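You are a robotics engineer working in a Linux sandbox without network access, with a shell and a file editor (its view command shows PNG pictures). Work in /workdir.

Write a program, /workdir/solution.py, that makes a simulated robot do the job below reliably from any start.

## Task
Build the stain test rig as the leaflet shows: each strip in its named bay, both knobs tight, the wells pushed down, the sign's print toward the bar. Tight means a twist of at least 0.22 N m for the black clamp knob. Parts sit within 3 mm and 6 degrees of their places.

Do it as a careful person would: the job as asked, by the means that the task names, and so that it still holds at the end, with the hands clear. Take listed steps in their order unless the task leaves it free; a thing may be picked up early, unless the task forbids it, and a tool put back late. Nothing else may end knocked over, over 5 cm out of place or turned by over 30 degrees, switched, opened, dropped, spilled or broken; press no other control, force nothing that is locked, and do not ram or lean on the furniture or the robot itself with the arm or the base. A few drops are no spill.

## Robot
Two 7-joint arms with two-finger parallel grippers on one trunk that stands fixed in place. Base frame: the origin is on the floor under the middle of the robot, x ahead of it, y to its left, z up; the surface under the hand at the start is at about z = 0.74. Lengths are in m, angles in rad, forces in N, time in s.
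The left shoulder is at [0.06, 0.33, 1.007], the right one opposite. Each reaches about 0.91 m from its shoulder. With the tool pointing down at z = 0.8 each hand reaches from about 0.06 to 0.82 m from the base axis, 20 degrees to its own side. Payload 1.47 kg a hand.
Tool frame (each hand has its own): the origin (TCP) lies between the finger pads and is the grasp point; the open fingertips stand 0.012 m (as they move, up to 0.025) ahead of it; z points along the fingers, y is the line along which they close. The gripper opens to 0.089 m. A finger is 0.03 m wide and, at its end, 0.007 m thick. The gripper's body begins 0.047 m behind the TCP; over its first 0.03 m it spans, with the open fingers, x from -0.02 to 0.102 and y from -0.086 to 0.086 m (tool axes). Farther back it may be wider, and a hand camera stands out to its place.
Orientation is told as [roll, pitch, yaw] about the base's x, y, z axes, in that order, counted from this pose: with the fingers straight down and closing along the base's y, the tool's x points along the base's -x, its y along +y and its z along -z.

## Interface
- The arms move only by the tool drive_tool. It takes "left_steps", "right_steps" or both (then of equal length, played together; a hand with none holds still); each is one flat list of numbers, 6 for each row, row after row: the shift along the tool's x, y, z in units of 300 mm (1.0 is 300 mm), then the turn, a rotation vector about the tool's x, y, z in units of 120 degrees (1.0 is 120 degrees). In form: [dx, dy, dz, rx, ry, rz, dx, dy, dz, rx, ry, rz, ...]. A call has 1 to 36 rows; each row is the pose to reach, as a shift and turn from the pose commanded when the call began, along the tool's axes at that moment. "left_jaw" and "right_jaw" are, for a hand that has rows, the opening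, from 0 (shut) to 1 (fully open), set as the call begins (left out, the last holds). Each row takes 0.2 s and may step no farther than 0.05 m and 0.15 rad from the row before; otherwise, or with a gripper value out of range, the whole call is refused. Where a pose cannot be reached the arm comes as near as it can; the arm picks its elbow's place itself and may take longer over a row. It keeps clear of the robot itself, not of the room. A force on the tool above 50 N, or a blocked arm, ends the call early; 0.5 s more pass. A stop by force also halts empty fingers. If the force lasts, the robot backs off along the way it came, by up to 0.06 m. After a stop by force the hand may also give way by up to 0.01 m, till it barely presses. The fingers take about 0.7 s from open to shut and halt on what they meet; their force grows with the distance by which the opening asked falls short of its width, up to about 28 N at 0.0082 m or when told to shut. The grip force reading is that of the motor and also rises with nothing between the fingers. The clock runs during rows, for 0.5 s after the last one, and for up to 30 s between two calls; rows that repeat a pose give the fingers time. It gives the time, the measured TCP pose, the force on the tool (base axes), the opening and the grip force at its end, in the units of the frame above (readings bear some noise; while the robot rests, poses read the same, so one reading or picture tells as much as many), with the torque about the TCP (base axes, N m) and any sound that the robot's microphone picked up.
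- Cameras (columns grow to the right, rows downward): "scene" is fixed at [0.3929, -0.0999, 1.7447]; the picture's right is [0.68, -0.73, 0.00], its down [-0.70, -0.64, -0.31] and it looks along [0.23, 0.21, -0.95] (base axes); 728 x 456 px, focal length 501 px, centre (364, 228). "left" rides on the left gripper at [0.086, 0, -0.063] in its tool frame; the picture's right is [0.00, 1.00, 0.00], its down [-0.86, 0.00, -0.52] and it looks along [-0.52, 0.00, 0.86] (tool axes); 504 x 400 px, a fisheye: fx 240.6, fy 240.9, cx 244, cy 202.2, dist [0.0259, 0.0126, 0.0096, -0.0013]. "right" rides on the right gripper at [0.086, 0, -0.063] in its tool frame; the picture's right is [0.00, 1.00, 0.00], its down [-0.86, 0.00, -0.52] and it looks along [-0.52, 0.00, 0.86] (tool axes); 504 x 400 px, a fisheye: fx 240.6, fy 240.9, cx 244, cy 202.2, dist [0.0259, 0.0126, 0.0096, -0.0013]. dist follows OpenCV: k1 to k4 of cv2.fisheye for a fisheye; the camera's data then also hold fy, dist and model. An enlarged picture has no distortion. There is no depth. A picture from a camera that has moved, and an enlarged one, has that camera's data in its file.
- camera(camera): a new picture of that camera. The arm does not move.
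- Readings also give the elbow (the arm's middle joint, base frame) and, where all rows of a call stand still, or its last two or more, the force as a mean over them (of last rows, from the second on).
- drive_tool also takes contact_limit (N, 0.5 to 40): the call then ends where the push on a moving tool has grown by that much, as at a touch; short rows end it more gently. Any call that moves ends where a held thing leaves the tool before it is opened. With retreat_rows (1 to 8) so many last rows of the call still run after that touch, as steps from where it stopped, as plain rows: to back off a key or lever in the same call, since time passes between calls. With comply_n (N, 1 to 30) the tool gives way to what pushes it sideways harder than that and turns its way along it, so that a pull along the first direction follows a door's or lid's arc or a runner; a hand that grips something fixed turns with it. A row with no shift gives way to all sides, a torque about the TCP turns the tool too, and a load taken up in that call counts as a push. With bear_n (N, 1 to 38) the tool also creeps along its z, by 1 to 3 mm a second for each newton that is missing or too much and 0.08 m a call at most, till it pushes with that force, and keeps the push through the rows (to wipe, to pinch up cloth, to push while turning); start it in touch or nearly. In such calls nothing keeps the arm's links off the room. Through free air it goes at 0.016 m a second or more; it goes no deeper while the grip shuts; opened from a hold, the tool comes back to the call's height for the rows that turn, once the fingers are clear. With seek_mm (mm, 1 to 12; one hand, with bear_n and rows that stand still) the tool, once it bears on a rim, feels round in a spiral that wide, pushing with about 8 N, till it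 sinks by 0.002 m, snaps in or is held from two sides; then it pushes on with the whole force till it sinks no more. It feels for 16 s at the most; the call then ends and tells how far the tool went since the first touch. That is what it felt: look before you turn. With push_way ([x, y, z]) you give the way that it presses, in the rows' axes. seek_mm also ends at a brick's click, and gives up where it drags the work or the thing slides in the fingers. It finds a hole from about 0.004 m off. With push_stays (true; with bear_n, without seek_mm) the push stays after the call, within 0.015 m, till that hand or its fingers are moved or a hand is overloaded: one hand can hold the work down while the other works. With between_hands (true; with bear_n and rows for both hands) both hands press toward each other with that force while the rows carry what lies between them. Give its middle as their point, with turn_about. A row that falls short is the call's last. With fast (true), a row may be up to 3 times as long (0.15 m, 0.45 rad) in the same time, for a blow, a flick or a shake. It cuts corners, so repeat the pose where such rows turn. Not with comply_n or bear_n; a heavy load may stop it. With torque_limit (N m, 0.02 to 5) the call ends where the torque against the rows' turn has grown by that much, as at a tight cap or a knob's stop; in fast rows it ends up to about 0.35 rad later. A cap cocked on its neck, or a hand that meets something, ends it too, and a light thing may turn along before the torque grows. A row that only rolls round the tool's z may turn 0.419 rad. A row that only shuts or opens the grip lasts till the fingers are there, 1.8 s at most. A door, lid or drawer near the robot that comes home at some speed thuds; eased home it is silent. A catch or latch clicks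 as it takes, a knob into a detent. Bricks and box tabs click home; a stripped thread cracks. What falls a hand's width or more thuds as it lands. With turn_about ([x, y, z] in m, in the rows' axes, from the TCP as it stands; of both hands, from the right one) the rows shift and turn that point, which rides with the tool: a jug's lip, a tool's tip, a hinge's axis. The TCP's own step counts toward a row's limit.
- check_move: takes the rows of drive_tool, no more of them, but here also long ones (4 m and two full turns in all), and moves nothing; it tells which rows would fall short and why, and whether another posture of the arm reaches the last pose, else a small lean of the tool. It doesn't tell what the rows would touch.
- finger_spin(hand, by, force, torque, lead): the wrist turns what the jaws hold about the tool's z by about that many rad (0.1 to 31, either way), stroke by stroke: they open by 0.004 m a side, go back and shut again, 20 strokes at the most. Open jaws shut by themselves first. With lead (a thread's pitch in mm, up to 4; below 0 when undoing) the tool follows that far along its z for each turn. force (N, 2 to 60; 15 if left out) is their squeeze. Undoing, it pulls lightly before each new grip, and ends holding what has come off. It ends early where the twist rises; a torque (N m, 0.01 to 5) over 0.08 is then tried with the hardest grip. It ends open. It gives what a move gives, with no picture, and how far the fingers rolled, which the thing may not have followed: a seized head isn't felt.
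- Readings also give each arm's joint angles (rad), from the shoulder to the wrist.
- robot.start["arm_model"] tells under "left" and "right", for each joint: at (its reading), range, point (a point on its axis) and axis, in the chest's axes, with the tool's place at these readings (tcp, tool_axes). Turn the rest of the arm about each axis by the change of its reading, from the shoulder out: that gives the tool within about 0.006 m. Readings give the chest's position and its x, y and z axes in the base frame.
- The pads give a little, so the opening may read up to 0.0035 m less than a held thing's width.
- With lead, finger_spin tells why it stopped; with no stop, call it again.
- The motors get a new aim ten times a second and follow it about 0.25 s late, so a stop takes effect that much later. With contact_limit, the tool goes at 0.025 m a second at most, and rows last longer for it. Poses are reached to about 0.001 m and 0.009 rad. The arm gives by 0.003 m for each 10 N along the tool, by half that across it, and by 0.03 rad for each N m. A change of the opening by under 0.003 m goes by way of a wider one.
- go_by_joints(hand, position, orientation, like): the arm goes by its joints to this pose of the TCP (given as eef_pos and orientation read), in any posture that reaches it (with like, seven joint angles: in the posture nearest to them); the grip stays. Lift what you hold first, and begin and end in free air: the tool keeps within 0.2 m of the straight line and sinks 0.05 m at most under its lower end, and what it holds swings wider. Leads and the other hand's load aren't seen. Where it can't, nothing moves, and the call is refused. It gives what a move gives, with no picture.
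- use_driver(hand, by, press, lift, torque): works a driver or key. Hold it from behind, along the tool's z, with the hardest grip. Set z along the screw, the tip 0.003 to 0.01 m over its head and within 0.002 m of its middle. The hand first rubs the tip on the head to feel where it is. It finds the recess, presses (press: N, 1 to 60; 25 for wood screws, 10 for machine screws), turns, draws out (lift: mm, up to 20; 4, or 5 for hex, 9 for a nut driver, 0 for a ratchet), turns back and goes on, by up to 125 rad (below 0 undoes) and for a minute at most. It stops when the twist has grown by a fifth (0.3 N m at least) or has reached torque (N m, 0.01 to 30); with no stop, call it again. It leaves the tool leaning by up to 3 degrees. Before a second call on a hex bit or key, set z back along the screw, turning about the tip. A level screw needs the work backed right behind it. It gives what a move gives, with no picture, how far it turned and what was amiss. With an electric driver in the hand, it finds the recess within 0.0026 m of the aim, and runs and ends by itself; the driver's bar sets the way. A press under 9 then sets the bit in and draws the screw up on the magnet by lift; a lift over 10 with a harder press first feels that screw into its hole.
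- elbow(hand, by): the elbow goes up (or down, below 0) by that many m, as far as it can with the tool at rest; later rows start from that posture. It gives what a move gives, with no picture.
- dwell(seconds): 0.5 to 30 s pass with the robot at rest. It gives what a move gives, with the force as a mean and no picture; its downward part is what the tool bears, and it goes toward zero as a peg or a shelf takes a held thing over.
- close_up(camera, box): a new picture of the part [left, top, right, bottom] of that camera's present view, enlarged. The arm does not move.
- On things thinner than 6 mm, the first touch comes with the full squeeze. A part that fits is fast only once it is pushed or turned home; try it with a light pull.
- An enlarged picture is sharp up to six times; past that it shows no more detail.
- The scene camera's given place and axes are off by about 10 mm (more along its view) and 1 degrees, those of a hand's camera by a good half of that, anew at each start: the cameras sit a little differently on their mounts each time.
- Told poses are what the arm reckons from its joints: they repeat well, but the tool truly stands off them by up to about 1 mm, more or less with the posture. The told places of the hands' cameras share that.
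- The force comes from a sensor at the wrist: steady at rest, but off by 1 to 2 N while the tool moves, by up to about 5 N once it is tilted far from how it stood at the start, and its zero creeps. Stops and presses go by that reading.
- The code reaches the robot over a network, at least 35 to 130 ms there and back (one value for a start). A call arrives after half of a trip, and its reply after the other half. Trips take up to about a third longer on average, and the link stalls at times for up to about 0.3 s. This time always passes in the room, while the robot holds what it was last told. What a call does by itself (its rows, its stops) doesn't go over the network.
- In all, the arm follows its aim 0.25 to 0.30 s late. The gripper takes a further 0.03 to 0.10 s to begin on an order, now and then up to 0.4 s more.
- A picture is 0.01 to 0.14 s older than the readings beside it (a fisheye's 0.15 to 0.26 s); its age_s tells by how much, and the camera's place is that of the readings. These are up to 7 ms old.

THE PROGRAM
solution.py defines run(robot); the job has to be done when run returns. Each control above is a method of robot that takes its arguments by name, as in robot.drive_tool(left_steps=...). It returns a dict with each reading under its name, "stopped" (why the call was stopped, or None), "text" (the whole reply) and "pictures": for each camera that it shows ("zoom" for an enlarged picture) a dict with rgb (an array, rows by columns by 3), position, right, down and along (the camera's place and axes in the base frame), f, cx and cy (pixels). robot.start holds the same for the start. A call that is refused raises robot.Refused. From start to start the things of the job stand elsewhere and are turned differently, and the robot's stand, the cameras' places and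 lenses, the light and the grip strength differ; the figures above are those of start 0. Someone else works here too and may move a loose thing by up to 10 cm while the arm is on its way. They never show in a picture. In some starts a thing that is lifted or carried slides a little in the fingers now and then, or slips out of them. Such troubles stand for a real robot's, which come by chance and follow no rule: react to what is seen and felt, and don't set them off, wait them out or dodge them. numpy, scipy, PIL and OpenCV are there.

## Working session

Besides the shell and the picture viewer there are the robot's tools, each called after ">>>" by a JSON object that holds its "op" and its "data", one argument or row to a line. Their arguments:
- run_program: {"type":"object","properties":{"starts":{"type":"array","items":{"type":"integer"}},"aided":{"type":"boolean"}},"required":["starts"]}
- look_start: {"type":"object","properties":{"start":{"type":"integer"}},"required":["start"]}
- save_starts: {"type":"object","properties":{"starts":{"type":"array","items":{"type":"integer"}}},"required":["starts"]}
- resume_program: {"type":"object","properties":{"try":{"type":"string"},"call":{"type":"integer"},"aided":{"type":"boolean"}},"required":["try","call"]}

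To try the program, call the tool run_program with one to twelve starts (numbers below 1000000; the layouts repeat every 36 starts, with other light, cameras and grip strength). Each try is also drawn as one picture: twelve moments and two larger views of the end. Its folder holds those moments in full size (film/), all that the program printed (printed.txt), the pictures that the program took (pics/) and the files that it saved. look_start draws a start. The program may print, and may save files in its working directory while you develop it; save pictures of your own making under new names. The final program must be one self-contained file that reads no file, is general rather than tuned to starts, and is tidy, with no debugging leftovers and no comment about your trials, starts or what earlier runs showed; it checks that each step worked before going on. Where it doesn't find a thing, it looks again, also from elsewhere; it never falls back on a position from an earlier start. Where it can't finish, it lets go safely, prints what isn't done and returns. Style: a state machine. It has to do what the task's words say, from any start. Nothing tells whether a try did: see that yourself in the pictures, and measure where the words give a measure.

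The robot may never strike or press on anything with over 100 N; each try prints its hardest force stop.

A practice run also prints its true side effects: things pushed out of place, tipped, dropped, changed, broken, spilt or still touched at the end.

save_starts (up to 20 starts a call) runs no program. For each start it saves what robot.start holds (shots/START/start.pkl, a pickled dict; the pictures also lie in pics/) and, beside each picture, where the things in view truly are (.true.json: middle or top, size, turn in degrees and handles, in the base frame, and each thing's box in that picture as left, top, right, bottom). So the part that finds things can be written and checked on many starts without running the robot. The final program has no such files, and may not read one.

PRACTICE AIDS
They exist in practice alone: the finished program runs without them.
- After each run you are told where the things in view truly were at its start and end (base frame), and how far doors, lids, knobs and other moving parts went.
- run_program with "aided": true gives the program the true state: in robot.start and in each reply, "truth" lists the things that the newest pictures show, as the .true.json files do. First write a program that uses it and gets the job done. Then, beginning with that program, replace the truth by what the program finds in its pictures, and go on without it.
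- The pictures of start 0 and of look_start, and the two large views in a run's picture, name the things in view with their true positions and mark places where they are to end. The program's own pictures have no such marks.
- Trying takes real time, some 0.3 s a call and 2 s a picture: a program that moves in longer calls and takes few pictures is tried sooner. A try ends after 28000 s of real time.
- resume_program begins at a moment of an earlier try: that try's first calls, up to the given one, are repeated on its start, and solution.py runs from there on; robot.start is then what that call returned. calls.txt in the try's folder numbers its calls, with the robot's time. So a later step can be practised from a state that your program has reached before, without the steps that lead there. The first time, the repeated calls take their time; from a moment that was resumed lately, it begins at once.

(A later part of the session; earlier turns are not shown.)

```bash
cd /workdir && cat src/g_arm.py src/h_room.py
```

```text
# ------------------------------------------------------------------ the arms

FULL_OPEN = 0.0888
RELEASE = 8 * MM                # the jaws open by this much to let go
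SHOULDER_Y = 0.33
UPPER_ARM, UPPER_KINK = 0.2977, 0.1773
FOREARM, FOREARM_KINK = 0.3512, 0.2225
WRIST_OUT, WRIST_BACK = 0.076, 0.2468
STRETCH = 0.646                 # farthest that the wrist is taken from the shoulder
BULGE = 0.15                    # the forearm stands out to the left of the elbow by this much
ROLL_RANGE = 2.8


class Trouble(Exception):
    """A step did not work as it should."""


def tip_depth(opening):
    """How far the fingertips stand ahead of the TCP."""
    return np.interp(opening / MM, (0, 20, 36, 50, 70, 89), (25, 25.3, 24.6, 22.9, 18.8, 12.4)) * MM


def hand_boxes(opening):
    """Fingers, links, body, camera and wrist as (low, high) corners in the tool frame."""
    w, d = opening / 2 / MM, tip_depth(opening) / MM
    finger = [((-15.5, w, d - 17), (15.5, w + 7.5, d)),
              ((-15.5, w, d - 41), (15.5, w + 13, d - 16)),
              ((-17, w, -50), (17, w + 21, d - 39)),
              ((-20, 0, -80), (20, w + 42, -47))]
    other = [((a[0], -b[1], a[2]), (b[0], -a[1], b[2])) for a, b in finger]
    rest = [((-40, -60, -150), (40, 60, -52)),
            ((40, -25, -110), (120, 25, -66)),
            ((70, -22, -66), (105, 22, -46)),
            ((-55, -55, -290), (55, 55, -150))]
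    return np.array(finger + other + rest) * MM


def box_corners(boxes):
    return np.vstack([corners(high - low, (high + low) / 2) for low, high in boxes])


def box_planes(low, high):
    return np.vstack([np.column_stack([np.eye(3), -high]), np.column_stack([-np.eye(3), low])])


def gap(tool, opening, points, load=None, upright=1.0):
    """The distance, up to 40 mm, from the hand and its load to the points; height counts `upright` times."""
    bodies = [(tool, hand_boxes(opening))]
    if load is not None:
        bodies.append((tool @ load.pose, np.outer((-0.5, 0.5), load.kind.size)[None]))
    least = 0.04
    for t, boxes in bodies:
        local = apply(inv(t), points)
        local = local[((local > boxes[:, 0].min(0) - least) & (local < boxes[:, 1].max(0) + least)).all(1), None]
        ways = (local - np.clip(local, boxes[:, 0], boxes[:, 1])) @ t[:3, :3].T * (1, 1, upright)
        least = np.linalg.norm(ways, axis=-1).min(initial=least)
    return least


def angle_about(a, b, axis):
    return np.arctan2(np.linalg.det([a, b, axis]), a @ b - (a @ axis) * (b @ axis))


def cross(a, b):
    return np.array([a[1] * b[2] - a[2] * b[1], a[2] * b[0] - a[0] * b[2], a[0] * b[1] - a[1] * b[0]])


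def between(a, b, share):
    step = inv(a) @ b
    return a @ pose(step[:3, 3] * share, rot(rotvec(step) * share))


class Link:
    """The robot, and its newest readings."""

    def __init__(self, robot):
        self.robot, self.readings = robot, dict(robot.start)

    def call(self, control, **arguments):
        try:
            reply = getattr(self.robot, control)(**arguments)
        except self.robot.Refused as refusal:
            raise Trouble(f"{control} was refused: {refusal}") from None
        self.readings.update(reply)
        return reply


class Arm:
    """One arm with its hand and camera. `aim` is the pose that it was last told to take."""

    def __init__(self, link, side, room):
        self.link, self.side, self.room = link, side, room
        start = link.readings
        model = start["arm_model"][side]
        chest = pose(start["chest position"], np.transpose(start["chest axes"]))
        u, _, vt = np.linalg.svd(np.transpose(model["tool_axes"]))
        self.model = (np.array(model["at"]), apply(chest, model["point"]),
                      unit(model["axis"]) @ chest[:3, :3].T, chest @ pose(model["tcp"], u @ vt))
        self.limits = np.transpose(model["range"]) + np.array([[0.15], [-0.15]])
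        self.limits[:, 6] = -ROLL_RANGE, ROLL_RANGE
        self.shoulder = self.model[1][0]
        self.signs = np.where(np.arange(7) % 2, 1, np.sign(self.model[2][0][2]))
        self.mount = Mount()
        self.finder = View(start["pictures"][side], self.mount)
        self.camera = inv(self.tool) @ self.finder.told
        self.aim = self.tool
        self.load = None

    def read(self, name):
        return np.array(self.link.readings[f"{self.side}_{name}"])

    @property
    def tool(self):
        axes = Rotation.from_euler("xyz", self.read("orientation")).as_matrix() @ TOOL_DOWN
        return pose(self.read("eef_pos"), axes)

    @property
    def opening(self):
        return float(self.read("grip_width"))

    # kinematics

    def frame(self, place, pointing, swivel=0.0):
        """The shoulder-to-wrist vector, the elbow's hinge, the forearm's axis and the wrist's way out."""
        forearm = unit((place - self.shoulder) * (1, 1, 0))
        for _ in range(5):
            out = unit(forearm - pointing * (forearm @ pointing))
            wrist = place - WRIST_BACK * pointing - WRIST_OUT * out - self.shoulder
            span = np.linalg.norm(wrist)
            hinge = rot(wrist / span * swivel) @ unit(cross(Z, wrist))
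            bend = np.arccos(np.clip((FOREARM ** 2 + span ** 2 - UPPER_ARM ** 2) / (2 * FOREARM * span), -1, 1))
            forearm = rot(hinge * (bend + FOREARM_KINK)) @ wrist / span
        return wrist, hinge, forearm, out

    def pose_at(self, place, roll, pointing=-Z):
        """The tool pose at which the last joint stands at about `roll`; at 0 the camera is outermost."""
        place, pointing = np.asarray(place, float), unit(pointing)
        x = rot(pointing * roll) @ self.frame(place, pointing)[3]
        return pose(place, np.column_stack([x, cross(pointing, x), pointing]))

    def roll_of(self, t):
        return angle_about(self.frame(t[:3, 3], t[:3, 2])[3], t[:3, 0], t[:3, 2])

    def raised(self, t, height):
        """The pose that much higher, drawn in as far as the arm's reach requires."""
        t = shift(z=height) @ t
        for _ in range(3):
            wrist = self.frame(t[:3, 3], t[:3, 2])[0]
            beyond = np.linalg.norm(wrist) - STRETCH
            if beyond > 0:
                t = pose(-(beyond + 2 * MM) * unit(wrist * (1, 1, 0))) @ t
        return t

    def forward(self, joints):
        """The tool's pose, and how far to the left the arm stands out."""
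        at, points, axes, tool = self.model
        t, places, ways = np.eye(4), [], []
        for point, axis, change in zip(points, axes, joints - at):
            places.append(apply(t, point))
            ways.append(t[:3, :3] @ axis)
            spin = rot(axis * change)
            t = t @ pose(point - spin @ point, spin)
        elbow, wrist, hinge = places[3], places[4], ways[3]
        left = max(elbow[1] + 0.07, elbow[1] + BULGE * hinge[1],
                   (elbow[1] + wrist[1]) / 2 + BULGE * hinge[1], wrist[1] + 0.12)
        return t @ tool, left

    def posture(self, goal, near=np.zeros(7)):
        """Joint angles for a pose, with the elbow up and clear of the side wall; None if out of reach."""
        for swivel in (0.0, 0.15, 0.3, 0.45, 0.6, 0.8):
            wrist, hinge, forearm, out = self.frame(goal[:3, 3], goal[:3, 2], swivel)
            span = np.linalg.norm(wrist)
            if not 0.19 < span < STRETCH:
                return None
            lift = np.arccos((UPPER_ARM ** 2 + span ** 2 - FOREARM ** 2) / (2 * UPPER_ARM * span))
            upper = rot(-hinge * (lift + UPPER_KINK)) @ wrist / span
            pointing = goal[:3, 2]
            knuckle = cross(out, pointing)
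            options = [self.signs * (angle_about(Y, pivot, Z), angle_about(Z, upper, pivot),
                                     angle_about(pivot, hinge, upper),
                                     angle_about(upper, forearm, hinge) % (2 * np.pi),
                                     angle_about(hinge, knuckle, forearm),
                                     angle_about(forearm, pointing, knuckle),
                                     angle_about(out, goal[:3, 0], pointing))
                       for pivot in np.outer((1, -1), unit(cross(Z, upper)))]
            options = [q for q in options if (q > self.limits[0]).all() and (q < self.limits[1]).all()]
            if not options:
                return None
            joints = min(options, key=lambda q: np.abs(q - near).sum() + np.abs(q).sum())
            reached, left = self.forward(joints)
            if np.abs(reached - goal).max() > 0.012 or joints[5] < 0.2:
                return None
            if left < self.room.wall_y - 0.04:
                return joints
        return None

    # moves

    def drive(self, poses, opening=None, **options):
        """Play poses as rows. Returns whether the touch that was asked for has stopped them."""
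        steps = [inv(self.aim) @ p for p in poses]
        options[f"{self.side}_steps"] = [
            float(v) for s in steps for v in np.r_[s[:3, 3] / 0.3, rotvec(s) / (120 * DEG)]]
        if opening is not None:
            options[f"{self.side}_jaw"] = float(np.clip(opening / FULL_OPEN, 0, 1))
        stopped = self.link.call("drive_tool", **options)["stopped"]
        if not stopped:
            self.aim = poses[-1]
            return False
        way = poses[-1][:3, 3] - self.aim[:3, 3]
        if "row's line" in stopped and way @ way > 1e-8:
            self.aim = between(self.aim, poses[-1], (self.tool - self.aim)[:3, 3] @ way / (way @ way))
        else:
            self.aim = self.tool
        if "as was asked" not in stopped:
            raise Trouble(stopped)
        return True

    def line(self, goal, step):
        change = inv(self.aim) @ goal
        count = int(max(np.linalg.norm(change[:3, 3]) / step, np.linalg.norm(rotvec(change)) / 0.1)) + 1
        count = min(count, 34)
        return [between(self.aim, goal, (k + 1) / count) for k in range(count)]

    def glide(self, goal, opening=None, step=0.02):
        self.drive(self.line(goal, step) + [goal], opening)

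    def touch(self, goal, force, step=4 * MM):
        """Go straight toward the goal; returns whether a touch of that force ended the move."""
        return self.drive(self.line(goal, step) + [goal], contact_limit=force)

    def rise(self, height, step=0.012):
        heights = np.linspace(0, height, int(height / step) + 2)[1:]
        self.drive([self.raised(self.aim, up) for up in np.r_[heights, height]])

    def jaws(self, opening):
        self.drive([self.aim] * 3, opening)

    def outline(self, t):
        """The corner points of the hand and its load at a pose."""
        points = box_corners(hand_boxes(self.opening))
        if self.load is not None:
            points = np.vstack([points, apply(self.load.pose, corners(self.load.kind.size))])
        return apply(t, points)

    def cruising(self, t):
        return self.raised(t, max(0.0, self.room.cruise_z - self.outline(t)[:, 2].min()))

    def sweeps_clear(self, start, end):
        """Whether going evenly from one set of joint angles to another keeps off everything."""
        path = [self.forward(start + (end - start) * share) for share in np.linspace(0, 1, 17)]
        if max(left for _, left in path) > max(path[0][1] + 0.002, self.room.wall_y - 0.025):
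            return False
        places = np.array([t[:3, 3] for t, _ in path])
        if np.linalg.norm(places - np.linspace(places[0], places[-1], len(path)), axis=1).max() > 0.16:
            return False
        if places[:, 2].min() < min(places[0, 2], places[-1, 2]) - 0.035:
            return False
        if min(self.outline(t)[:, 2].min() for t, _ in path) < self.room.cruise_z - 0.012:
            return False
        tall = self.room.tall_points()
        gaps = [gap(t, self.opening, tall, self.load) for t, _ in path]
        return min(gaps) >= min(0.025, gaps[0] - 0.003, gaps[-1] - 0.003)

    def route(self, start, joints, goal, depth):
        """Poses with joint angles that lead to the goal, or None."""
        end = self.posture(goal, joints)
        if end is None:
            return None
        if self.sweeps_clear(joints, end):
            return [(goal, end)]
        middle = (start[:3, 3] + goal[:3, 3]) / 2
        inward = unit((self.shoulder - middle) * (1, 1, 0))
        detours = ((0, 0.02, 0), (0.1, 0.04, 0), (0.2, 0.06, 0), (0, 0.04, 0.12), (0.12, 0.08, 0.15))
        for back, up, aside in detours[:5 * depth]:
            via = self.cruising(self.pose_at(middle + back * inward + up * Z - aside * Y,
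                                             (joints[6] + end[6]) / 2 * self.signs[6],
                                             start[:3, 2] + goal[:3, 2]))
            first = self.route(start, joints, via, depth - 1)
            second = first and self.route(via, first[-1][1], goal, depth - 1)
            if second:
                return first + second
        return None

    def travel(self, goal, opening=None):
        """Go up, set the jaws, and go across above the parts and down to the goal."""
        missing = (self.cruising(self.aim) - self.aim)[2, 3]
        if missing > MM:
            self.rise(missing)
        if opening is not None and abs(opening - self.opening) > MM:
            self.jaws(opening)
        above = self.cruising(goal)
        routes = (self.route(self.aim, self.read("joint angles"), above, depth) for depth in (1, 2))
        legs = next(filter(None, routes), None)
        if legs is None:
            raise Trouble(f"the {self.side} arm has no clear way to {np.round(goal[:3, 3], 2)}")
        for t, joints in legs:
            angles = Rotation.from_matrix(t[:3, :3] @ TOOL_DOWN).as_euler("xyz")
            stopped = self.link.call("go_by_joints", hand=self.side, position=t[:3, 3].tolist(),
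                                     orientation=angles.tolist(), like=joints.tolist())["stopped"]
            self.aim = self.tool if stopped else t
            if stopped:
                raise Trouble(stopped)
        self.glide(goal)

    def spin(self, angle, torque):
        """Turn what is between the fingers along its thread; returns how far, and whether up to that torque."""
        reply = self.link.call("finger_spin", hand=self.side, by=float(angle), torque=torque,
                               lead=float(np.sign(angle)) * THREAD_PITCH / MM)
        self.aim = self.tool
        if reply["stopped"] and "torque asked for" not in reply["stopped"]:
            raise Trouble(reply["stopped"])
        return reply["fingers rolled"], bool(reply["stopped"])

    def park(self):
        place, roll = ((0.33, 0.3, 1.02), 1.2) if self.side == "left" else ((0.3, -0.5, 1.02), -1.2)
        if np.linalg.norm(self.aim[:3, 3] - place) > 0.01:
            self.travel(self.pose_at(place, roll))

    # pictures

    def can_hover(self, t):
        return self.posture(t) is not None and gap(t, FULL_OPEN, self.room.tall_points()) > 0.03

    def station(self, place, height, roll):
        """A pose from which the camera has a good view of a place, or None."""
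        inward = unit((0.35 - place[0], self.shoulder[1] / 3 - place[1], 0))
        for back in np.arange(0, 0.3, 0.04):
            t = self.pose_at(place + height * Z + back * inward, roll, -0.5 * Z - back * inward)
            if self.can_hover(t):
                return t
        return None

    def look(self, points=None):
        """A picture from this hand, enlarged on the points if there are any."""
        tool = self.tool
        hand = [box_planes(low - MM, high + MM) @ inv(tool) for low, high in hand_boxes(self.opening)[:9]]
        if points is None:
            return View(self.link.call("camera", camera=self.side)["pictures"][self.side], self.mount, hand)
        self.finder.told = tool @ self.camera
        pixels = self.finder.project(points)
        low = np.clip(pixels.min(0) - 10, 0, self.finder.size - 60)
        high = np.clip(pixels.max(0) + 10, low + 60, self.finder.size)
        reply = self.link.call("close_up", camera=self.side, box=[int(v) for v in np.r_[low, high]])
        return View(reply["pictures"]["zoom"], self.mount, hand)


# ------------------------------------------------------------------ the room

class Room:
    """Where things are, as far as they have been seen."""

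    def __init__(self):
        self.wall_y = SHOULDER_Y + 0.17     # until the wall is seen, the left arm keeps this close
        self.parts = []
        self.fixtures = {}                  # the base, the leaflet and the holders, by their kinds
        self.ground = flat_grid(WORK_LOW, WORK_HIGH, CELL, TABLE_Z)
        self.table, self.bare, self.clutter = np.zeros((3, *self.ground.shape[:2]), bool)

    @property
    def rig(self):
        return self.fixtures[BASE].pose

    @property
    def cruise_z(self):
        """Whatever travels stays above this."""
        tops = [apply(part.pose, corners(part.kind.size))[:, 2].max() for part in self.parts]
        return max(tops + [TABLE_Z + PLATE[2] + SIGN[2]]) + 0.018

    def loose(self, kind):
        return [part for part in self.parts if part.kind is kind and not part.built_in]

    def things(self, *without):
        return [thing for thing in self.parts + list(self.fixtures.values()) if thing not in without]

    def built_in(self):
        """The solids of the parts on the rig, in its frame."""
        return together(part.shape.at(inv(self.rig)) for part in self.parts if part.built_in).blank()

    def shape(self, place, *without):
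        """All that stands near a place."""
        return together(thing.shape for thing in self.things(*without)
                        if np.linalg.norm(thing.skin - place, axis=1).min() < 0.22)

    def solids(self, at, *without):
        """What may hide a thing at this pose from a camera."""
        return self.shape(at[:3, 3], *without).solids

    def tall_points(self):
        wall = lattice((0.8, 0, 0.5), (0.6, self.wall_y, TABLE_Z + 0.25), 0.02)
        return np.vstack([wall, self.fixtures[LEAFLET].skin]) if LEAFLET in self.fixtures else wall

    def points(self, place, *without):
        """Points on all that stands near a place."""
        clouds = [thing.skin for thing in self.things(*without) if thing.kind is not LEAFLET]
        points = np.vstack(clouds + [self.tall_points(), self.ground[self.clutter] + 0.024 * Z])
        return points[np.linalg.norm(points - place, axis=1) < 0.33]

    def cells(self, points):
        return np.clip(np.rint((points[:, :2] - WORK_LOW) / CELL), 0, np.subtract(self.table.shape, 1)).astype(np.int32)

    def footprint(self, points, margin):
        hull = cv2.convexHull(self.cells(points)[:, ::-1].copy())
        mask = cv2.fillConvexPoly(np.zeros(self.table.shape, np.uint8), hull, 1)
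        return cv2.distanceTransform(1 - mask, cv2.DIST_L2, 5) <= margin / CELL

    def taken(self, margin, *without):
        """The ground under the things, and beyond the table."""
        return np.any([self.footprint(thing.skin, margin) for thing in self.things(*without)] + [~self.table], 0)

    def around(self, place, radius):
        return np.linalg.norm(self.ground[..., :2] - place[:2], axis=-1) < radius

    def floor(self, area):
        """Points on whatever is uppermost in an area."""
        floor, points = self.ground.copy(), np.vstack([t.skin for t in self.things() if t.kind is not LEAFLET])
        np.maximum.at(floor[..., 2], tuple(self.cells(points).T), points[:, 2])
        floor[..., 2] = ndimage.grey_dilation(floor[..., 2], 5)
        return floor[area]

    def elbow_room(self, part):
        """For each cell of the ground, how far the bare table reaches round it once the part is lifted."""
        return ndimage.distance_transform_edt(self.bare & ~self.clutter & ~self.taken(5 * MM, part)) * CELL

    def free_places(self, part, attitudes, wish):
        """For bare spots, those nearest the wish first, the poses in these attitudes that fit there."""
        room = self.elbow_room(part)
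        spots = self.ground[room > np.median(part.kind.size) / 2 + 0.04]
        spots = spots[np.argsort(np.linalg.norm(spots[:, :2] - wish[:2], axis=1))]
        while len(spots):
            ends = [pose(spots[0]) @ attitude for attitude in attitudes]
            ends = [end for end in ends if room[tuple(self.cells(apply(end, part.kind.skin)).T)].min() > 0.015]
            if ends:
                yield ends
            spots = spots[np.linalg.norm(spots - spots[0], axis=1) > (0.09 if ends else 0.02)]

    def move_rig(self, at):
        at = level(*at[:2, 3], TABLE_Z + PLATE[2], yaw_of(at))
        for part in self.parts:
            if part.built_in:
                part.pose = at @ inv(self.rig) @ part.pose
        self.fixtures[BASE] = Part(BASE, at)

    def add(self, part):
        """Note a part and, if it stands as it is laid out, its holder."""
        self.parts.append(part)
        kind, foot = part.kind, level(*part.pose[:2, 3], TABLE_Z, yaw_of(part.pose))
        if kind.holder and part.sure and in_place(kind, part.pose, foot @ kind.laid_out):
            self.fixtures[kind.holder] = Part(kind.holder, foot)

    def map_bounds(self, views):
        """Find the wall, the leaflet and the part of the table in front of them."""
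        self.wall_y = find_wall(views)
        like = ndimage.binary_opening(likeness(views, TABLE_COLOUR, self.ground) > 0.5, iterations=5)
        labels = ndimage.label(ndimage.binary_dilation(like, iterations=3))[0] * like
        large = (np.bincount(labels.ravel()) * CELL ** 2 > 0.05)[labels] & like
        self.table = ndimage.binary_erosion(self.footprint(self.ground[large], 0), iterations=2)
        found = find_leaflet(views)
        if found.support > 0.35:
            self.fixtures[LEAFLET] = Part(LEAFLET, found.pose)
            board = self.fixtures[LEAFLET].skin
            self.table &= ~self.footprint(np.vstack([board, board + 0.3 * X]), 5 * MM)

    def map_clutter(self, views, area):
        """Find where in an area the table is bare, and where unknown things stand on it."""
        known = self.taken(0.02)
        flat = ndimage.median_filter(likeness(views, TABLE_COLOUR, self.ground), 3)
        raised = np.max([likeness([view], TABLE_COLOUR, self.ground + 0.014 * Z) for view in views], 0)
        self.bare[area] = ((flat > 0.45) | known)[area]
        self.clutter[area] = ndimage.binary_opening((raised < 0.3) & ~known, iterations=2)[area]

    def find_laid_out(self, views):
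        """Forget the loose parts, and find those that stand on the table as they are laid out."""
        self.parts = [part for part in self.parts if part.built_in]
        for kind, needed in NEEDED.items():
            missing = needed - sum(part.kind is kind for part in self.parts)
            places = likely_places(views, kind, self.ground, ~self.taken(0, self.fixtures.get(kind.holder)),
                                   2 * missing + 2) if missing else []
            options = [identify(views, kind, place, self.shape(place).solids) for place in places]
            for score, at in sorted(options, key=lambda option: -option[0]):
                if missing and score > 0.45 and all(apart(at, part.pose) > 0.02 for part in self.parts):
                    turned = right_way_round(nearest(views, at[:3, 3], 4), kind, at, self.solids(at))
                    self.add(Part(kind, turned, sure=score > 0.6 and tilt_of(turned) < 0.1))
                    missing -= 1
```

```bash
cd /workdir && cat src/i_plan.py
```

```text
# ------------------------------------------------------------------ planning grasps

STRAIGHT_DOWN = 0.036           # the last stretch of the way down onto a part
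TILTS = np.array([0, 8, -8, 16, -16, 24, -24, 32, -32, 40, -40, 50, -50, 58, -58, 66, -66]) * DEG
SPARES = ((0.016, 0.0), (0.009, 0.3))       # how much wider than a part the jaws open, and what that costs


@dataclass
class Move:
    """One arm carries a part from `start` to `end`; `hold` is the tool's pose in the part's frame."""
    arm: Arm
    start: np.ndarray
    end: np.ndarray
    hold: np.ndarray
    width: float
    opening: float
    cost: float
    square: bool = True         # whether the pads lie flat on the part


def underside(at):
    """The axis of a part that points most nearly down."""
    down = -at[2, :3]
    return np.sign(down) * (np.arange(3) == np.argmax(np.abs(down)))


def slant(axes):
    return np.arccos(np.clip(-axes[2, 2], -1, 1))


def grounded(kind, at):
    """The pose's attitude, with the part's lowest point at z = 0."""
    return pose(-Z * (kind.skin @ at[2, :3]).min(), at[:3, :3])


def closings(kind, at, leans):
    """Ways to close on a part: its pose or a twin of that, the grip, the tool's axes there and the lean."""
    tried = []
    for twin, grip, side in itertools.product(kind.twins, kind.grips, (1, -1)):
        start, line = at @ twin, side * grip.line
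        way, down = start[:3, :3] @ line, -start[2, :3]
        if abs(way[2]) > 0.5 or any(way @ other > 0.999 for other in tried):
            continue
        tried.append(way)
        for tilt, lean in itertools.product(TILTS, leans):
            ahead = rot(line * tilt) @ unit(down - line * (line @ down))
            yield start, grip, np.column_stack([cross(line, ahead), line, ahead]) @ rot(X * lean), lean


def hold_for(kind, grip, axes, undersides):
    """The tool's pose on a part that gives the pads the best purchase, with the fingers off its supports."""
    face = 1 - grip.line
    patch = lattice(np.minimum(grip.patch, 0.09) * face, grip.centre, min(2 * MM, grip.patch[face > 0].min() / 4), True)
    across = np.linspace(-0.024, 0.024, 25)[:, None] * axes[:, 0] + grip.centre
    depth = np.full(len(across), 0.012)
    for down in undersides:
        half = abs(kind.size @ down) / 2
        free = kind.keep_free if down[2] else min(2.5 * MM, half / 5)
        corner = 15.5 * MM * abs(axes[:, 0] @ down) + (grip.width / 2 + 0.012) * abs(axes[:, 1] @ down)
        depth = np.minimum(depth, (half - free - corner - across @ down) / max(axes[:, 2] @ down, 0.05))
    tips = across + depth[:, None] * axes[:, 2]
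    local = (patch - tips[:, None]) @ axes
    touched = (np.abs(local[..., 0]) < 15 * MM) & (local[..., 2] < -0.5 * MM) & (local[..., 2] > -0.03)
    area = touched.sum(1)
    off = touched @ patch / np.maximum(area, 1)[:, None] - grip.centre
    lever = np.linalg.norm(off * (1 - np.abs(undersides[0] * undersides[1])), axis=1)
    best = np.argmax(area / (1 + (lever / 0.008) ** 2) - 20 * np.linalg.norm(across - grip.centre, axis=1))
    hold = pose(tips[best] - axes[:, 2] * (tip_depth(grip.width) + MM), axes)
    return hold if area[best] > 5 and gap(hold, grip.width + 0.03, kind.skin) > 4 * MM else None


def clearance(arm, tool, opening, points):
    """The room round the hand as it comes down on a pose; 0 if the arm cannot go that way."""
    heights = apply(tool, box_corners(hand_boxes(opening)))[:, 2].reshape(-1, 8) - TABLE_Z
    if heights[:8].min() < 0 or heights[8:].min() < 6 * MM:
        return 0.0
    if any(arm.posture(t) is None for t in (tool, shift(z=STRAIGHT_DOWN) @ tool, arm.raised(tool, 0.1))):
        return 0.0
    return min(gap(arm.raised(tool, up), opening, points, upright=4) for up in (0, 0.015, 0.035, 0.07))


class Planner:
    """Finds moves for one part. The first of the arms is preferred."""

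    def __init__(self, arms, room, part):
        self.arms, self.room, self.part, self.kind = arms, room, part, part.kind
        self.holds, self.gaps, self.clouds = {}, {}, {}

    def gap(self, arm, tool, opening):
        key, region = (arm.side, opening, *tool[:3].round(3).ravel()), tuple(tool[:3, 3].round(1))
        if region not in self.clouds:
            self.clouds[region] = self.room.points(np.array(region), self.part)
        if key not in self.gaps:
            self.gaps[key] = clearance(arm, tool, opening, self.clouds[region])
        return self.gaps[key]

    def moves(self, start, end, hold, width, cost):
        """The moves with this hold that an arm has room for."""
        pick, put = start @ hold, end @ hold
        for (rank, arm), (spare, worry) in itertools.product(enumerate(self.arms), SPARES):
            opening = min(width + spare, FULL_OPEN)
            first = self.gap(arm, pick, opening)
            second = first > 3 * MM and self.gap(arm, put, width + RELEASE)
            if second > 3 * MM:
                extra = (worry + 0.1 * rank + sum(max(0, 1 - g / 0.012) ** 2 for g in (first, second))
                         + 0.02 * (arm.roll_of(pick) ** 2 + arm.roll_of(put) ** 2)
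                         + 0.5 * np.linalg.norm(start[:3, 3] - arm.shoulder) - 0.3)
                yield Move(arm, start, end, hold, width, opening, cost + extra)

    def square_move(self, at, ends, steepest, leans=(0.0,)):
        """The easiest move by one of the part's grips from a pose to one of the ends, or None."""
        options, best = [], None
        for (start, grip, axes, lean), end in itertools.product(closings(self.kind, at, leans), ends):
            slants = np.array([slant(start[:3, :3] @ axes), slant(end[:3, :3] @ axes)])
            if slants[0] < TILTS.max() + 0.1 and slants[1] < steepest:
                cost = (slants + slants ** 2).sum() + 10 * abs(lean) + 1.5 * (grip is not self.kind.grips[0])
                options.append((cost, start, end, grip, axes))
        for cost, start, end, grip, axes in sorted(options, key=lambda option: option[0]):
            if best is not None and cost > best.cost:
                break
            undersides = underside(start), underside(end)
            key = tuple(np.vstack([axes, *undersides]).round(2).ravel())
            if key not in self.holds:
                self.holds[key] = hold_for(self.kind, grip, axes, undersides)
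            if self.holds[key] is not None:
                best = cheapest([best, *self.moves(start, end, self.holds[key], grip.width, cost)])
        return best

    def final_move(self, at, goal):
        return self.square_move(at, [goal @ twin for twin in self.kind.twins], 42 * DEG)

    def places(self, attitude, count=4):
        """For a few free spots in easy reach, the poses at which the part can be put down there."""
        here = self.part.pose[:3, 3]
        wish = (here + 2 * np.array([0.45, np.clip(here[1], -0.25, 0.25), 0])) / 3
        attitudes = [spin @ attitude for spin in spins(12)]
        return itertools.islice(self.room.free_places(self.part, attitudes, wish), count)

    def relay_move(self, goal):
        """A move to a free spot from which the part is easier to take: nearer, or a better way up."""
        for rest, leans in itertools.product(self.kind.rests, ((0.0,), (-11 * DEG, 11 * DEG))):
            for ends in self.places(rest):
                move = self.square_move(self.part.pose, ends, 70 * DEG, leans)
                if move and (rest is not self.kind.rests[0] or self.final_move(move.end, goal)):
                    return move
        return None

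    def pinches(self):
        """Holds from straight above, on whatever corners the pads meet, with their widths and skews."""
        at, skin = self.part.pose, apply(self.part.pose, self.kind.shape.skin(2 * MM))
        for spin, z in itertools.product(spins(24), np.arange(skin[:, 2].min() + MM, at[2, 3] + 0.01, 3 * MM)):
            tips = pose((*at[:2, 3], z), spin[:3, :3] @ TOOL_DOWN)
            local = apply(inv(tips), skin)
            local = local[(np.abs(local[:, 0]) < 15 * MM) & (local[:, 2] < 0)]
            if len(local):
                one, other = (local[way > way.max() - 0.7 * MM].mean(0) for way in (local[:, 1], -local[:, 1]))
                width, middle = one[1] - other[1], (one + other) / 2
                skew = np.linalg.norm((one - other)[::2]) / max(width, MM) + abs(middle[0]) / 0.05
                if width < 0.078 and skew < 0.5 and max(one[2], other[2]) < -2 * MM and local[:, 2].min() > -0.05:
                    yield inv(at) @ tips @ shift(0, middle[1], -tip_depth(width) - MM), width, skew

    def pinch_move(self):
        """A move that only gets the part out of a tight place, to settle on a free spot."""
        pinches = list(self.pinches())
        for ends in self.places(grounded(self.kind, self.part.pose)):
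            move = cheapest(move for hold, width, skew in pinches for end in ends[::4]
                            for move in self.moves(self.part.pose, end, hold, width, 3 * skew))
            if move:
                move.square = False
                return move
        return None

    def put_aside(self, arm):
        """A pose at which the arm can put down the part that it holds, or None."""
        held = arm.tool @ arm.load.pose
        upright = pose(axes=rot(cross(held[:3, :3] @ underside(held), -Z))) @ held
        for ends in self.places(grounded(self.kind, upright), 8):
            for end in sorted(ends, key=lambda end: np.linalg.norm(rotvec(inv(end) @ held))):
                if self.gap(arm, end @ inv(arm.load.pose), arm.opening + RELEASE) > 8 * MM:
                    return end
        return None


def cheapest(moves):
    return min(filter(None, moves), key=lambda move: move.cost, default=None)
```

```bash
cd /workdir && cat src/j_job.py; cat dev/hook.py dev/rlib.py
```

```text
# ------------------------------------------------------------------ the job

TIGHT = 0.4                     # N m asked of the wrist, well over the 0.22 that a knob must keep
KNOB_TRAVEL = 8.4 * MM          # a knob drops over its stud until it stands this far above the bar
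TOUCH = 4.0                     # N
PUSH = 9.0                      # N
NUDGES = np.array([(0, 0), (0, 0), (1, 0), (-1, 0), (0, 1), (0, -1), (1.8, 0.6), (-1.8, -0.6),
                   (-0.8, 1.4), (0.8, -1.4)]) * 0.8 * MM


@dataclass(eq=False)
class Step:
    """One part's place on the rig, and the part once it is there."""
    name: str
    kind: Kind
    place: np.ndarray
    part: Part = None
    troubles: int = 0


def leaflet_steps():
    bar_top = STRIP[2] + BAR[2]
    return ([Step(f"{name} strip in its bay", STRIPS[name], shift(x, ROW_Y, STRIP[2] / 2))
             for name, x in BAY_X.items()]
            + [Step("clamp bar on the studs", CLAMP_BAR, shift(0, ROW_Y, bar_top - BAR[2] / 2))]
            + [Step(f"knob {n} tight", CLAMP_KNOB, shift(x, ROW_Y, bar_top + KNOB[2] / 2))
               for n, x in enumerate(STUD_X, 1)]
            + [Step(f"well down on the {name} strip", STAIN_WELL, shift(x, ROW_Y, STRIP[2] + WELL[2] / 2))
               for name, x in BAY_X.items()]
            + [Step("sign in its slot, print toward the bar", TEST_SIGN, shift(0, SLOT_Y, SIGN[2] / 2))])


def misfit(kind, at, goal):
    """How far a part is from its goal, and by what angle."""
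    if kind in (CLAMP_KNOB, STAIN_WELL):
        angle = min(tilt_of(inv(goal) @ at @ twin) for twin in kind.twins)
    else:
        angle = min(np.linalg.norm(rotvec(inv(goal) @ at @ twin)) for twin in kind.twins)
    return np.linalg.norm((at - goal)[:3, 3]), angle


class State(Enum):
    SURVEY = auto()         # look over the whole table
    CHOOSE = auto()         # take the leaflet's next step and plan its move
    SEARCH = auto()         # look round the place where a part was lost
    APPROACH = auto()       # go over the part and look closely
    GRASP = auto()
    SET_DOWN = auto()       # put the part on a free spot, for a better grip
    CARRY = auto()
    SEAT = auto()           # line the part up with its place and lower it in
    TIGHTEN = auto()
    CHECK = auto()          # see that the part sits as it should
    INSPECT = auto()        # see that all of them still do
    RECOVER = auto()
    FINISH = auto()         # clear the hands and report
    END = auto()


class Job:
    """The state machine. Each state is the method of its name, which returns the next state."""

    def __init__(self, robot):
        link = Link(robot)
        self.room = Room()
        self.arms = [Arm(link, side, self.room) for side in ("left", "right")]
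        self.steps = leaflet_steps()
        self.step = self.steps[0]
        self.part = self.move = self.lost_at = None
        self.relaying = False
        self.surveys = self.nudges = 0

    def run(self):
        state = State.SURVEY
        while state is not State.END:
            try:
                state = getattr(self, state.name.lower())()
            except Trouble as trouble:
                print(f"{self.step.name}, {state.name.lower()}: {trouble}")
                self.step.troubles += 1
                state = State.RECOVER if self.step.troubles < 14 else State.FINISH

    @property
    def arm(self):
        """The arm at work; the other one is parked."""
        return self.arms[0]

    @property
    def goal(self):
        return self.room.rig @ self.step.place

    def use(self, arm):
        self.arms.sort(key=lambda other: other is not arm)
        self.arms[1].park()

    # looking

    def views_from(self, stations):
        views = []
        for station in stations:
            if station is not None and self.arm.can_hover(station):
                self.arm.travel(station)
                if self.arm.opening < FULL_OPEN - 5 * MM:
                    self.arm.jaws(FULL_OPEN)
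                views.append(self.arm.look())
        return views

    def views_round(self, place, height):
        rolls = (-2.1, 0, 2.1) if self.arm.roll_of(self.arm.aim) < 0 else (2.1, 0, -2.1)
        return self.views_from(self.arm.station(place, height, roll) for roll in rolls)

    def sweep(self, arm):
        """Views of this arm's half of the table, from other places each time."""
        self.use(arm)
        side = np.sign(arm.shoulder[1])
        x, yaw = ((0.58, 90), (0.46, 60), (0.64, 115))[self.surveys % 3]
        axes = rot(Z * side * yaw * DEG) @ TOOL_DOWN @ rot(Y * 10 * DEG)
        views = self.views_from(pose((x, side * y, 1.0), axes) for y in (0.08, 0.26))
        if side > 0:
            self.room.wall_y = find_wall(views)
        return views + self.views_from([pose((x, min(side * 0.45, self.room.wall_y - 0.24), 0.97), axes)])

    def calibrate(self, arm):
        self.use(arm)
        middle = self.room.rig[:3, 3]
        views = self.views_round(middle, 0.14 + 0.01 * (self.surveys % 3))
        views += self.views_from([pose(0.12 * unit((arm.shoulder - middle) * (1, 1, 0))) @ arm.aim])
        found = fit_mount(views, self.room.rig)
        if found.support < 0.75:
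            arm.mount.fix = pose()
            raise Trouble(f"the {arm.side} camera's pictures of the rig do not agree")
        arm.mount.calibrated = True
        self.room.move_rig(found.pose)

    def face(self, kind, at):
        """Go where the camera looks at the front (-y) of a part."""
        stations = [self.arm.station(at[:3, 3], kind.size[2] / 2 + 0.07, roll) for roll in np.linspace(-2.7, 2.7, 13)]
        stations = [t for t in stations if t is not None]
        if not stations:
            raise Trouble(f"there is no place from which to see the {kind.name}")
        self.arm.travel(min(stations, key=lambda t: unit((inv(at) @ t @ self.arm.camera)[:3, 3])[1]))

    def close_view(self, kind, *poses):
        box = corners(np.minimum(kind.size + 0.016, 0.3))
        return self.arm.look(np.vstack([apply(at, box) for at in poses]))

    def refit_rig(self, views, solids):
        found = fit(views, RIG_SHAPE, self.room.rig, spread(1.5, 1.5, 0.6, 0.15, 0.15, 0.5), solids, 900)
        if found.seen > 0.05 and found.support < 0.5:
            raise Trouble("the rig is not where it was")
        if found.seen <= 0.05:
            return self.room.rig
        self.room.move_rig(found.pose)
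        return found.pose

    def line_up(self):
        """Measure the held part and its place in the same pictures; returns the pose to set it at."""
        arm, kind, room = self.arm, self.step.kind, self.room
        held = arm.tool @ arm.load.pose
        views = [self.close_view(kind, held, self.goal), arm.look()]
        across = np.abs(arm.load.pose[1, :3]) > 0.7
        found = max((fit(views[:1], kind.shape, held,
                         spread(*np.where(across, 0.7, 1.5 * slide), *np.where(across, 1.5 * slide, 0.3)))
                     for slide in (1, 4)), key=lambda f: f.support)
        if found.support < 0.4:
            raise Trouble(f"the {kind.name} does not sit in the fingers as it did")
        arm.load.pose = inv(arm.tool) @ found.pose
        solids = kind.shape.at(found.pose).solids
        goal = self.refit_rig(views, solids + room.solids(self.part)) @ self.step.place
        if kind is STAIN_WELL:
            bar = next(step for step in self.steps if step.kind is CLAMP_BAR)
            holes = fit(views, CLAMP_BAR.shape, goal @ inv(self.step.place) @ bar.place,
                        spread(1, 1, 0.6, 0.1, 0.1, 0.3), solids + room.solids(bar.part), 1200)
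            if holes.support > 0.6:
                goal = holes.pose @ inv(bar.place) @ self.step.place
        goal = level(*goal[:3, 3], yaw_of(goal))
        return min((goal @ twin for twin in kind.twins), key=lambda end: np.linalg.norm(rotvec(inv(end) @ found.pose)))

    def sits(self, step, views, rig):
        """Whether the pictures show the step's part in its place, and the pose that they show."""
        goal, part = rig @ step.place, step.part or self.part
        yaw = 10 if step.kind is CLAMP_KNOB else 1
        tip = min(2.5, 0.15 / step.kind.size.max())
        found = fit(views, step.kind.shape, goal, spread(1.2, 1.2, 2.5, tip, tip, yaw),
                    self.room.solids(part) + RIG_SHAPE.at(rig).solids, 500)
        distance, angle = misfit(step.kind, found.pose, goal)
        return found.support > 0.45 and distance < 2.5 * MM and angle < 5 * DEG, found

    # handling

    def let_go(self):
        self.arm.load = None
        self.arm.jaws(self.arm.opening + RELEASE)

    def lower_and_let_go(self, tool):
        arm = self.arm
        arm.travel(arm.cruising(tool))
        if not arm.touch(shift(z=STRAIGHT_DOWN) @ tool, TOUCH):
            arm.touch(shift(z=-4 * MM) @ tool, TOUCH)
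        self.part.pose = arm.tool @ arm.load.pose
        self.let_go()
        arm.rise(0.07)

    def holding(self):
        return self.arm.load is not None and abs(self.arm.opening - self.move.width) < min(0.008, 0.6 * self.move.width)

    # states

    def survey(self):
        room = self.room
        views = [view for arm in list(self.arms) for view in self.sweep(arm)]
        self.surveys += 1
        found = find_rig(views, room.built_in())
        if found.support < 0.6:
            raise Trouble("the rig's base is not in sight")
        room.move_rig(found.pose)
        for arm in list(self.arms):
            if not arm.mount.calibrated:
                room.map_bounds(views)
                self.calibrate(arm)
        room.map_bounds(views)
        room.find_parts(views, room.table)
        return State.CHOOSE

    def choose(self):
        self.part = self.lost_at = None
        open_steps = [step for step in self.steps if step.part is None]
        if not open_steps:
            return State.INSPECT
        self.step = open_steps[0]
        parts = sorted(self.room.loose(self.step.kind), key=lambda part: apart(part.pose, self.goal))
        if not parts:
            raise Trouble(f"no {self.step.kind.name} is in sight")
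        for self.relaying, part in itertools.product((False, True), parts):
            self.move = (relay_move(self.arms, self.room, part, self.goal) if self.relaying
                         else final_move(self.arms, self.room, part, part.pose, self.goal))
            if self.move:
                self.part = part
                return State.APPROACH
        raise Trouble(f"no grip on the {self.step.kind.name} is within reach")

    def search(self):
        place = np.r_[self.lost_at[:2], TABLE_Z]
        self.use(min(self.arms, key=lambda arm: np.linalg.norm(place - arm.shoulder) + 0.1 * (arm is not self.arm)))
        views = self.views_round(place, 0.19)
        if len(views) < 2:
            return State.SURVEY
        self.part = self.lost_at = None
        if np.linalg.norm(self.room.rig[:3, 3] - place) < 0.2:
            self.refit_rig(views, self.room.solids())
        self.room.find_parts(views, self.room.table & (np.linalg.norm(self.room.ground - place, axis=-1) < 0.2))
        return State.CHOOSE

    def approach(self):
        move, part, kind = self.move, self.part, self.part.kind
        self.use(move.arm)
        self.lost_at = part.pose[:3, 3]
        if kind is TEST_SIGN:
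            self.face(kind, part.pose)
        else:
            self.arm.travel(self.arm.raised(move.start @ move.hold, 0.075), move.opening)
        view = self.close_view(kind, move.start)
        tip = 2 if kind is TEST_SIGN else 0.3
        found = fit([view], kind.shape, move.start, resting_doubt(move.start, 3, 0.6, tip, 0.25 / kind.size.max()),
                    self.room.solids(part), 400)
        if found.support < 0.55:
            raise Trouble(f"the {kind.name} is not where it was seen")
        part.pose, move.start = found.pose, found.pose
        return State.GRASP

    def grasp(self):
        arm, move = self.arm, self.move
        tool = move.start @ move.hold
        if self.part.kind is TEST_SIGN:
            arm.travel(arm.raised(tool, 0.06), move.opening)
        arm.glide(arm.raised(tool, 0.06))
        if arm.drive([arm.raised(tool, up) for up in np.r_[np.linspace(0.056, 0, 15), 0]], contact_limit=TOUCH):
            raise Trouble("the fingers met something on their way down")
        arm.jaws(0)
        held = inv(arm.tool) @ move.start
        held[1, 3] = 0
        arm.load = Part(self.part.kind, held)
        if not self.holding():
            raise Trouble(f"the fingers closed to {arm.opening / MM:.0f} mm")
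        arm.rise(STRAIGHT_DOWN, 6 * MM)
        self.nudges = 0
        return State.SET_DOWN if self.relaying else State.CARRY

    def set_down(self):
        self.lower_and_let_go(self.move.end @ self.move.hold)
        self.lost_at = self.move.end[:3, 3]
        self.step.troubles += 1
        return State.SEARCH

    def carry(self):
        self.arm.travel(self.arm.cruising(self.move.end @ self.move.hold))
        self.move.end = self.line_up()
        return State.SEAT

    def seat(self):
        arm, kind = self.arm, self.step.kind
        hover = shift(z=kind.entry + 0.012) @ self.move.end @ inv(arm.load.pose)
        arm.glide(shift(z=max(0.0, (arm.aim - hover)[2, 3])) @ hover)
        if arm.touch(hover, TOUCH):
            raise Trouble(f"the {kind.name} met something above its place")
        self.move.end = self.line_up()
        nudge = self.room.rig[:3, :2] @ NUDGES[self.nudges]
        stop = KNOB_TRAVEL if kind is CLAMP_KNOB else 0.0
        tool = pose(nudge + stop * Z) @ self.move.end @ inv(arm.load.pose)
        arm.glide(shift(z=kind.entry - stop + 5 * MM) @ tool, step=4 * MM)
        arm.touch(shift(z=-4 * MM) @ tool, TOUCH, 2 * MM)
        if (arm.tool - tool)[2, 3] > 2.6 * MM:
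            arm.rise(max(4 * MM, (hover - arm.aim)[2, 3]), 4 * MM)
            self.nudges += 1
            if self.nudges == len(NUDGES):
                raise Trouble(f"the {kind.name} does not go in")
            return State.SEAT
        if kind in (STAIN_WELL, TEST_SIGN):
            arm.touch(shift(z=-5 * MM) @ arm.aim, PUSH, MM)
        self.part.pose = shift(z=stop) @ self.move.end
        self.lost_at = self.goal[:3, 3]
        self.let_go()
        return State.TIGHTEN if kind is CLAMP_KNOB else State.CHECK

    def tighten(self):
        arm = self.arm
        above_middle = CLAMP_KNOB.keep_free - KNOB[2] / 2 + tip_depth(KNOB[0]) + MM
        tool = arm.pose_at(self.part.pose[:3, 3] + above_middle * Z, np.clip(arm.roll_of(arm.aim), -2.5, 2.5))
        arm.glide(shift(z=8 * MM) @ arm.aim, KNOB[0] + 0.016)
        arm.glide(shift(z=8 * MM) @ tool)
        arm.glide(tool)
        lowest = self.goal[2, 3] + above_middle - 2.5 * MM
        while not arm.spin(np.clip((arm.aim[2, 3] - lowest) / THREAD_PITCH * 2 * np.pi, 2, 31), TIGHT):
            if arm.aim[2, 3] < lowest + 0.3 * MM:
                raise Trouble("the knob turns without getting tight")
        if not arm.spin(1.5, TIGHT):
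            raise Trouble("the knob has not stayed tight")
        return State.CHECK

    def check(self):
        step, part = self.step, self.part
        self.arm.rise(0.07)
        if step.kind is TEST_SIGN:
            self.face(step.kind, self.goal)
        part.pose = self.goal
        views = [self.close_view(step.kind, self.goal), self.arm.look()]
        good, found = self.sits(step, views[:1], self.refit_rig(views, self.room.solids()))
        if not good:
            raise Trouble(f"the {step.kind.name} does not sit in its place")
        step.part, part.built_in = part, True
        print(f"done: {step.name}")
        return State.CHOOSE

    def inspect(self):
        views = self.views_round(self.room.rig[:3, 3], 0.18)
        rig = self.refit_rig(views, self.room.solids())
        for step in self.steps:
            if not self.sits(step, views, rig)[0]:
                step.part.built_in, step.part = False, None
        return State.FINISH

    def recover(self):
        arm = self.arm
        if self.holding():
            self.lower_and_let_go(self.move.start @ self.move.hold)
        elif arm.load is not None:
            self.lost_at = arm.tool[:3, 3]
            self.room.parts.remove(self.part)
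            self.let_go()
        return State.SURVEY if self.lost_at is None else State.SEARCH

    def finish(self):
        for clear_up in (self.recover, self.arms[0].park, self.arms[1].park):
            try:
                clear_up()
            except Trouble as trouble:
                print(f"while clearing the hands: {trouble}")
        left = [step.name for step in self.steps if step.part is None]
        print("Not done: " + "; ".join(left) if left else "The rig is built.")
        return State.END


def run(robot):
    Job(robot).run()

# ---- dev hook
import pickle,time,sys,copy
np.set_printoptions(precision=4,suppress=True,linewidth=220)
_LOG=open('trace.txt','w'); _VIEWS=[]; _J=[]; _STATES=[]; _N=[0]
def _w(*a): print(*a,file=_LOG,flush=True)
_print=print
def print(*a,**k):
    _print(*a,**k)
    if not k: _print('>>',*a,file=_LOG)
_look=Arm.look
def _look2(self,points=None):
    v=_look(self,points); v.n=len(_VIEWS); d={k:x for k,x in v.__dict__.items() if k not in('mount','likenesses')}
    d['rgb']=cv2.imencode('.png',v.rgb)[1]; _VIEWS.append((sys._getframe(2).f_code.co_name,self.side,d,self.tool)); return v
Arm.look=_look2
_fit=fit
def fit(views,shape,guess,doubt,solids=(),count=300):
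    f=_fit(views,shape,guess,doubt,solids,count); fr=sys._getframe(1)
    while fr.f_code.co_name.startswith('<'): fr=fr.f_back
    if 'self' in fr.f_locals and isinstance(fr.f_locals['self'],Job):
        d=inv(guess)@f.pose; n=[k.name for k in NEEDED if k.shape is shape]
        _w('    fit',fr.f_code.co_name,n[0] if n else 'rig','v',[v.n for v in views],'sup %.2f seen %.2f'%(f.support,f.seen),(d[:3,3]*1e3).round(1),(rotvec(d)/DEG).round(1))
    return f
_call=Link.call
def _call2(self,control,**a):
    r=_call(self,control,**a); _N[0]+=1
    if r.get('stopped') or r.get('heard') or control=='finger_spin':
        h=_J[0].arm.side; _w('    call',_N[0],control,'t',r.get('clock'),str(r.get('stopped'))[:70],'HEARD %s'%r['heard'] if r.get('heard') else '',r.get('fingers rolled',''),r.get(h+'_eef_pos'),r.get(h+'_wrist_force'),r.get(h+'_grip_width'))
    return r
Link.call=_call2
def _wrap(name):
    f=getattr(Job,name)
    def g(self):
        _J[:]=[self]; t=time.process_time(); _w(name.upper(),'call',_N[0],'view',len(_VIEWS),self.arm.side,self.arm.tool[:3,3],self.arm.opening)
        _STATES.append((name,_N[0],len(_VIEWS),dict(rig=self.room.rig,wall=self.room.wall_y,leaflet=self.room.leaflet and self.room.leaflet.pose,parts=[(p.kind.name,p.pose,p.built_in) for p in self.room.parts],side=self.arm.side,maps=np.packbits([self.room.table,self.room.bare,self.room.clutter]) if name in('choose','search') else None,lost=self.lost_at)))
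        r=f(self)
        if name in('survey','search'): _w('    wall',self.room.wall_y,'rig',self.room.rig[:2,3],round(yaw_of(self.room.rig)/DEG,1),*['%s%s%d/%d'%(p.kind.name[:5],p.pose[:3,3].round(3),yaw_of(p.pose)/DEG,tilt_of(p.pose)/DEG) for p in self.room.parts if not p.built_in],'cpu %.0f'%(time.process_time()-t))
        if name=='choose' and self.part: m=self.move; _w('    plan',m.arm.side,'relay' if self.relaying else '','slants %.0f %.0f'%(slant(m.start@m.hold)/DEG,slant(m.end@m.hold)/DEG),'open %.0f cost %.2f'%(m.opening*1e3,m.cost),m.start[:3,3],m.end[:3,3],'cpu %.1f'%(time.process_time()-t))
        return r
    setattr(Job,name,g)
for _s in State:
    if _s is not State.END: _wrap(_s.name.lower())
def run(robot):
    j=Job(robot)
    try: j.run()
    finally: pickle.dump(dict(log=_VIEWS,states=_STATES,start={k:v for k,v in robot.start.items()},truth=None,fix={a.side:a.mount.fix for a in j.arms}),open('log.pkl','wb'))

# ---- dev: restore a Job from a logged run
def restore(robot,path,call):
    D=pickle.load(open('/workdir/runs/'+path+'/log.pkl','rb'))
    class R:
        def __getattr__(s,k): return getattr(robot,k)
    r=R(); r.start=D['start']; j=Job(r); _J[:]=[j]
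    link=j.arm.link; link.call('dwell',seconds=0.5)
    for a in j.arms: a.aim=a.tool; a.mount.fix=D['fix'][a.side]; a.mount.calibrated=True
    S=[s for s in D['states'] if s[1]<=call]; d=S[-1][3]; room=j.room
    room.rig=d['rig']; room.wall_y=d['wall']; room.leaflet=Part(LEAFLET,d['leaflet'])
    K={k.name:k for k in NEEDED}; room.parts=[Part(K[n],p,b) for n,p,b in d['parts']]
    m=[s[3]['maps'] for s in S if s[3]['maps'] is not None][-1]
    room.table,room.bare,room.clutter=np.unpackbits(m)[:3*room.bare.size].reshape(3,*room.bare.shape).astype(bool)
    j.arms.sort(key=lambda a:a.side!=d['side'])
    for st in j.steps:
        for p in room.parts:
            if p.built_in and p.kind is st.kind and apart(p.pose,room.rig@st.place)<.01: st.part=p
    j.step=[s for s in j.steps+j.steps[-1:] if s.part is None or s is j.steps[-1]][0]
    return j
def show(a,tag):
    R=a.link.readings
    ex=[l for l in R['text'].split('\n') if not l.startswith(('left','right','chest','clock','taken')) and 'times;' not in l]
    print(tag,'t',R['clock'],a.tool[:3,3],'yaw %.3f'%a.read('orientation')[2],'F',a.read('wrist_force'),'M',a.read('wrist_torque'),'w',a.opening,a.read('grip_force'),*[e[:60] for e in ex])
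def tr(a,n): print('   true',[(t['centre'],t['yaw'],t.get('tilt')) for t in a.link.readings['truth'] if n in t['name']])
```

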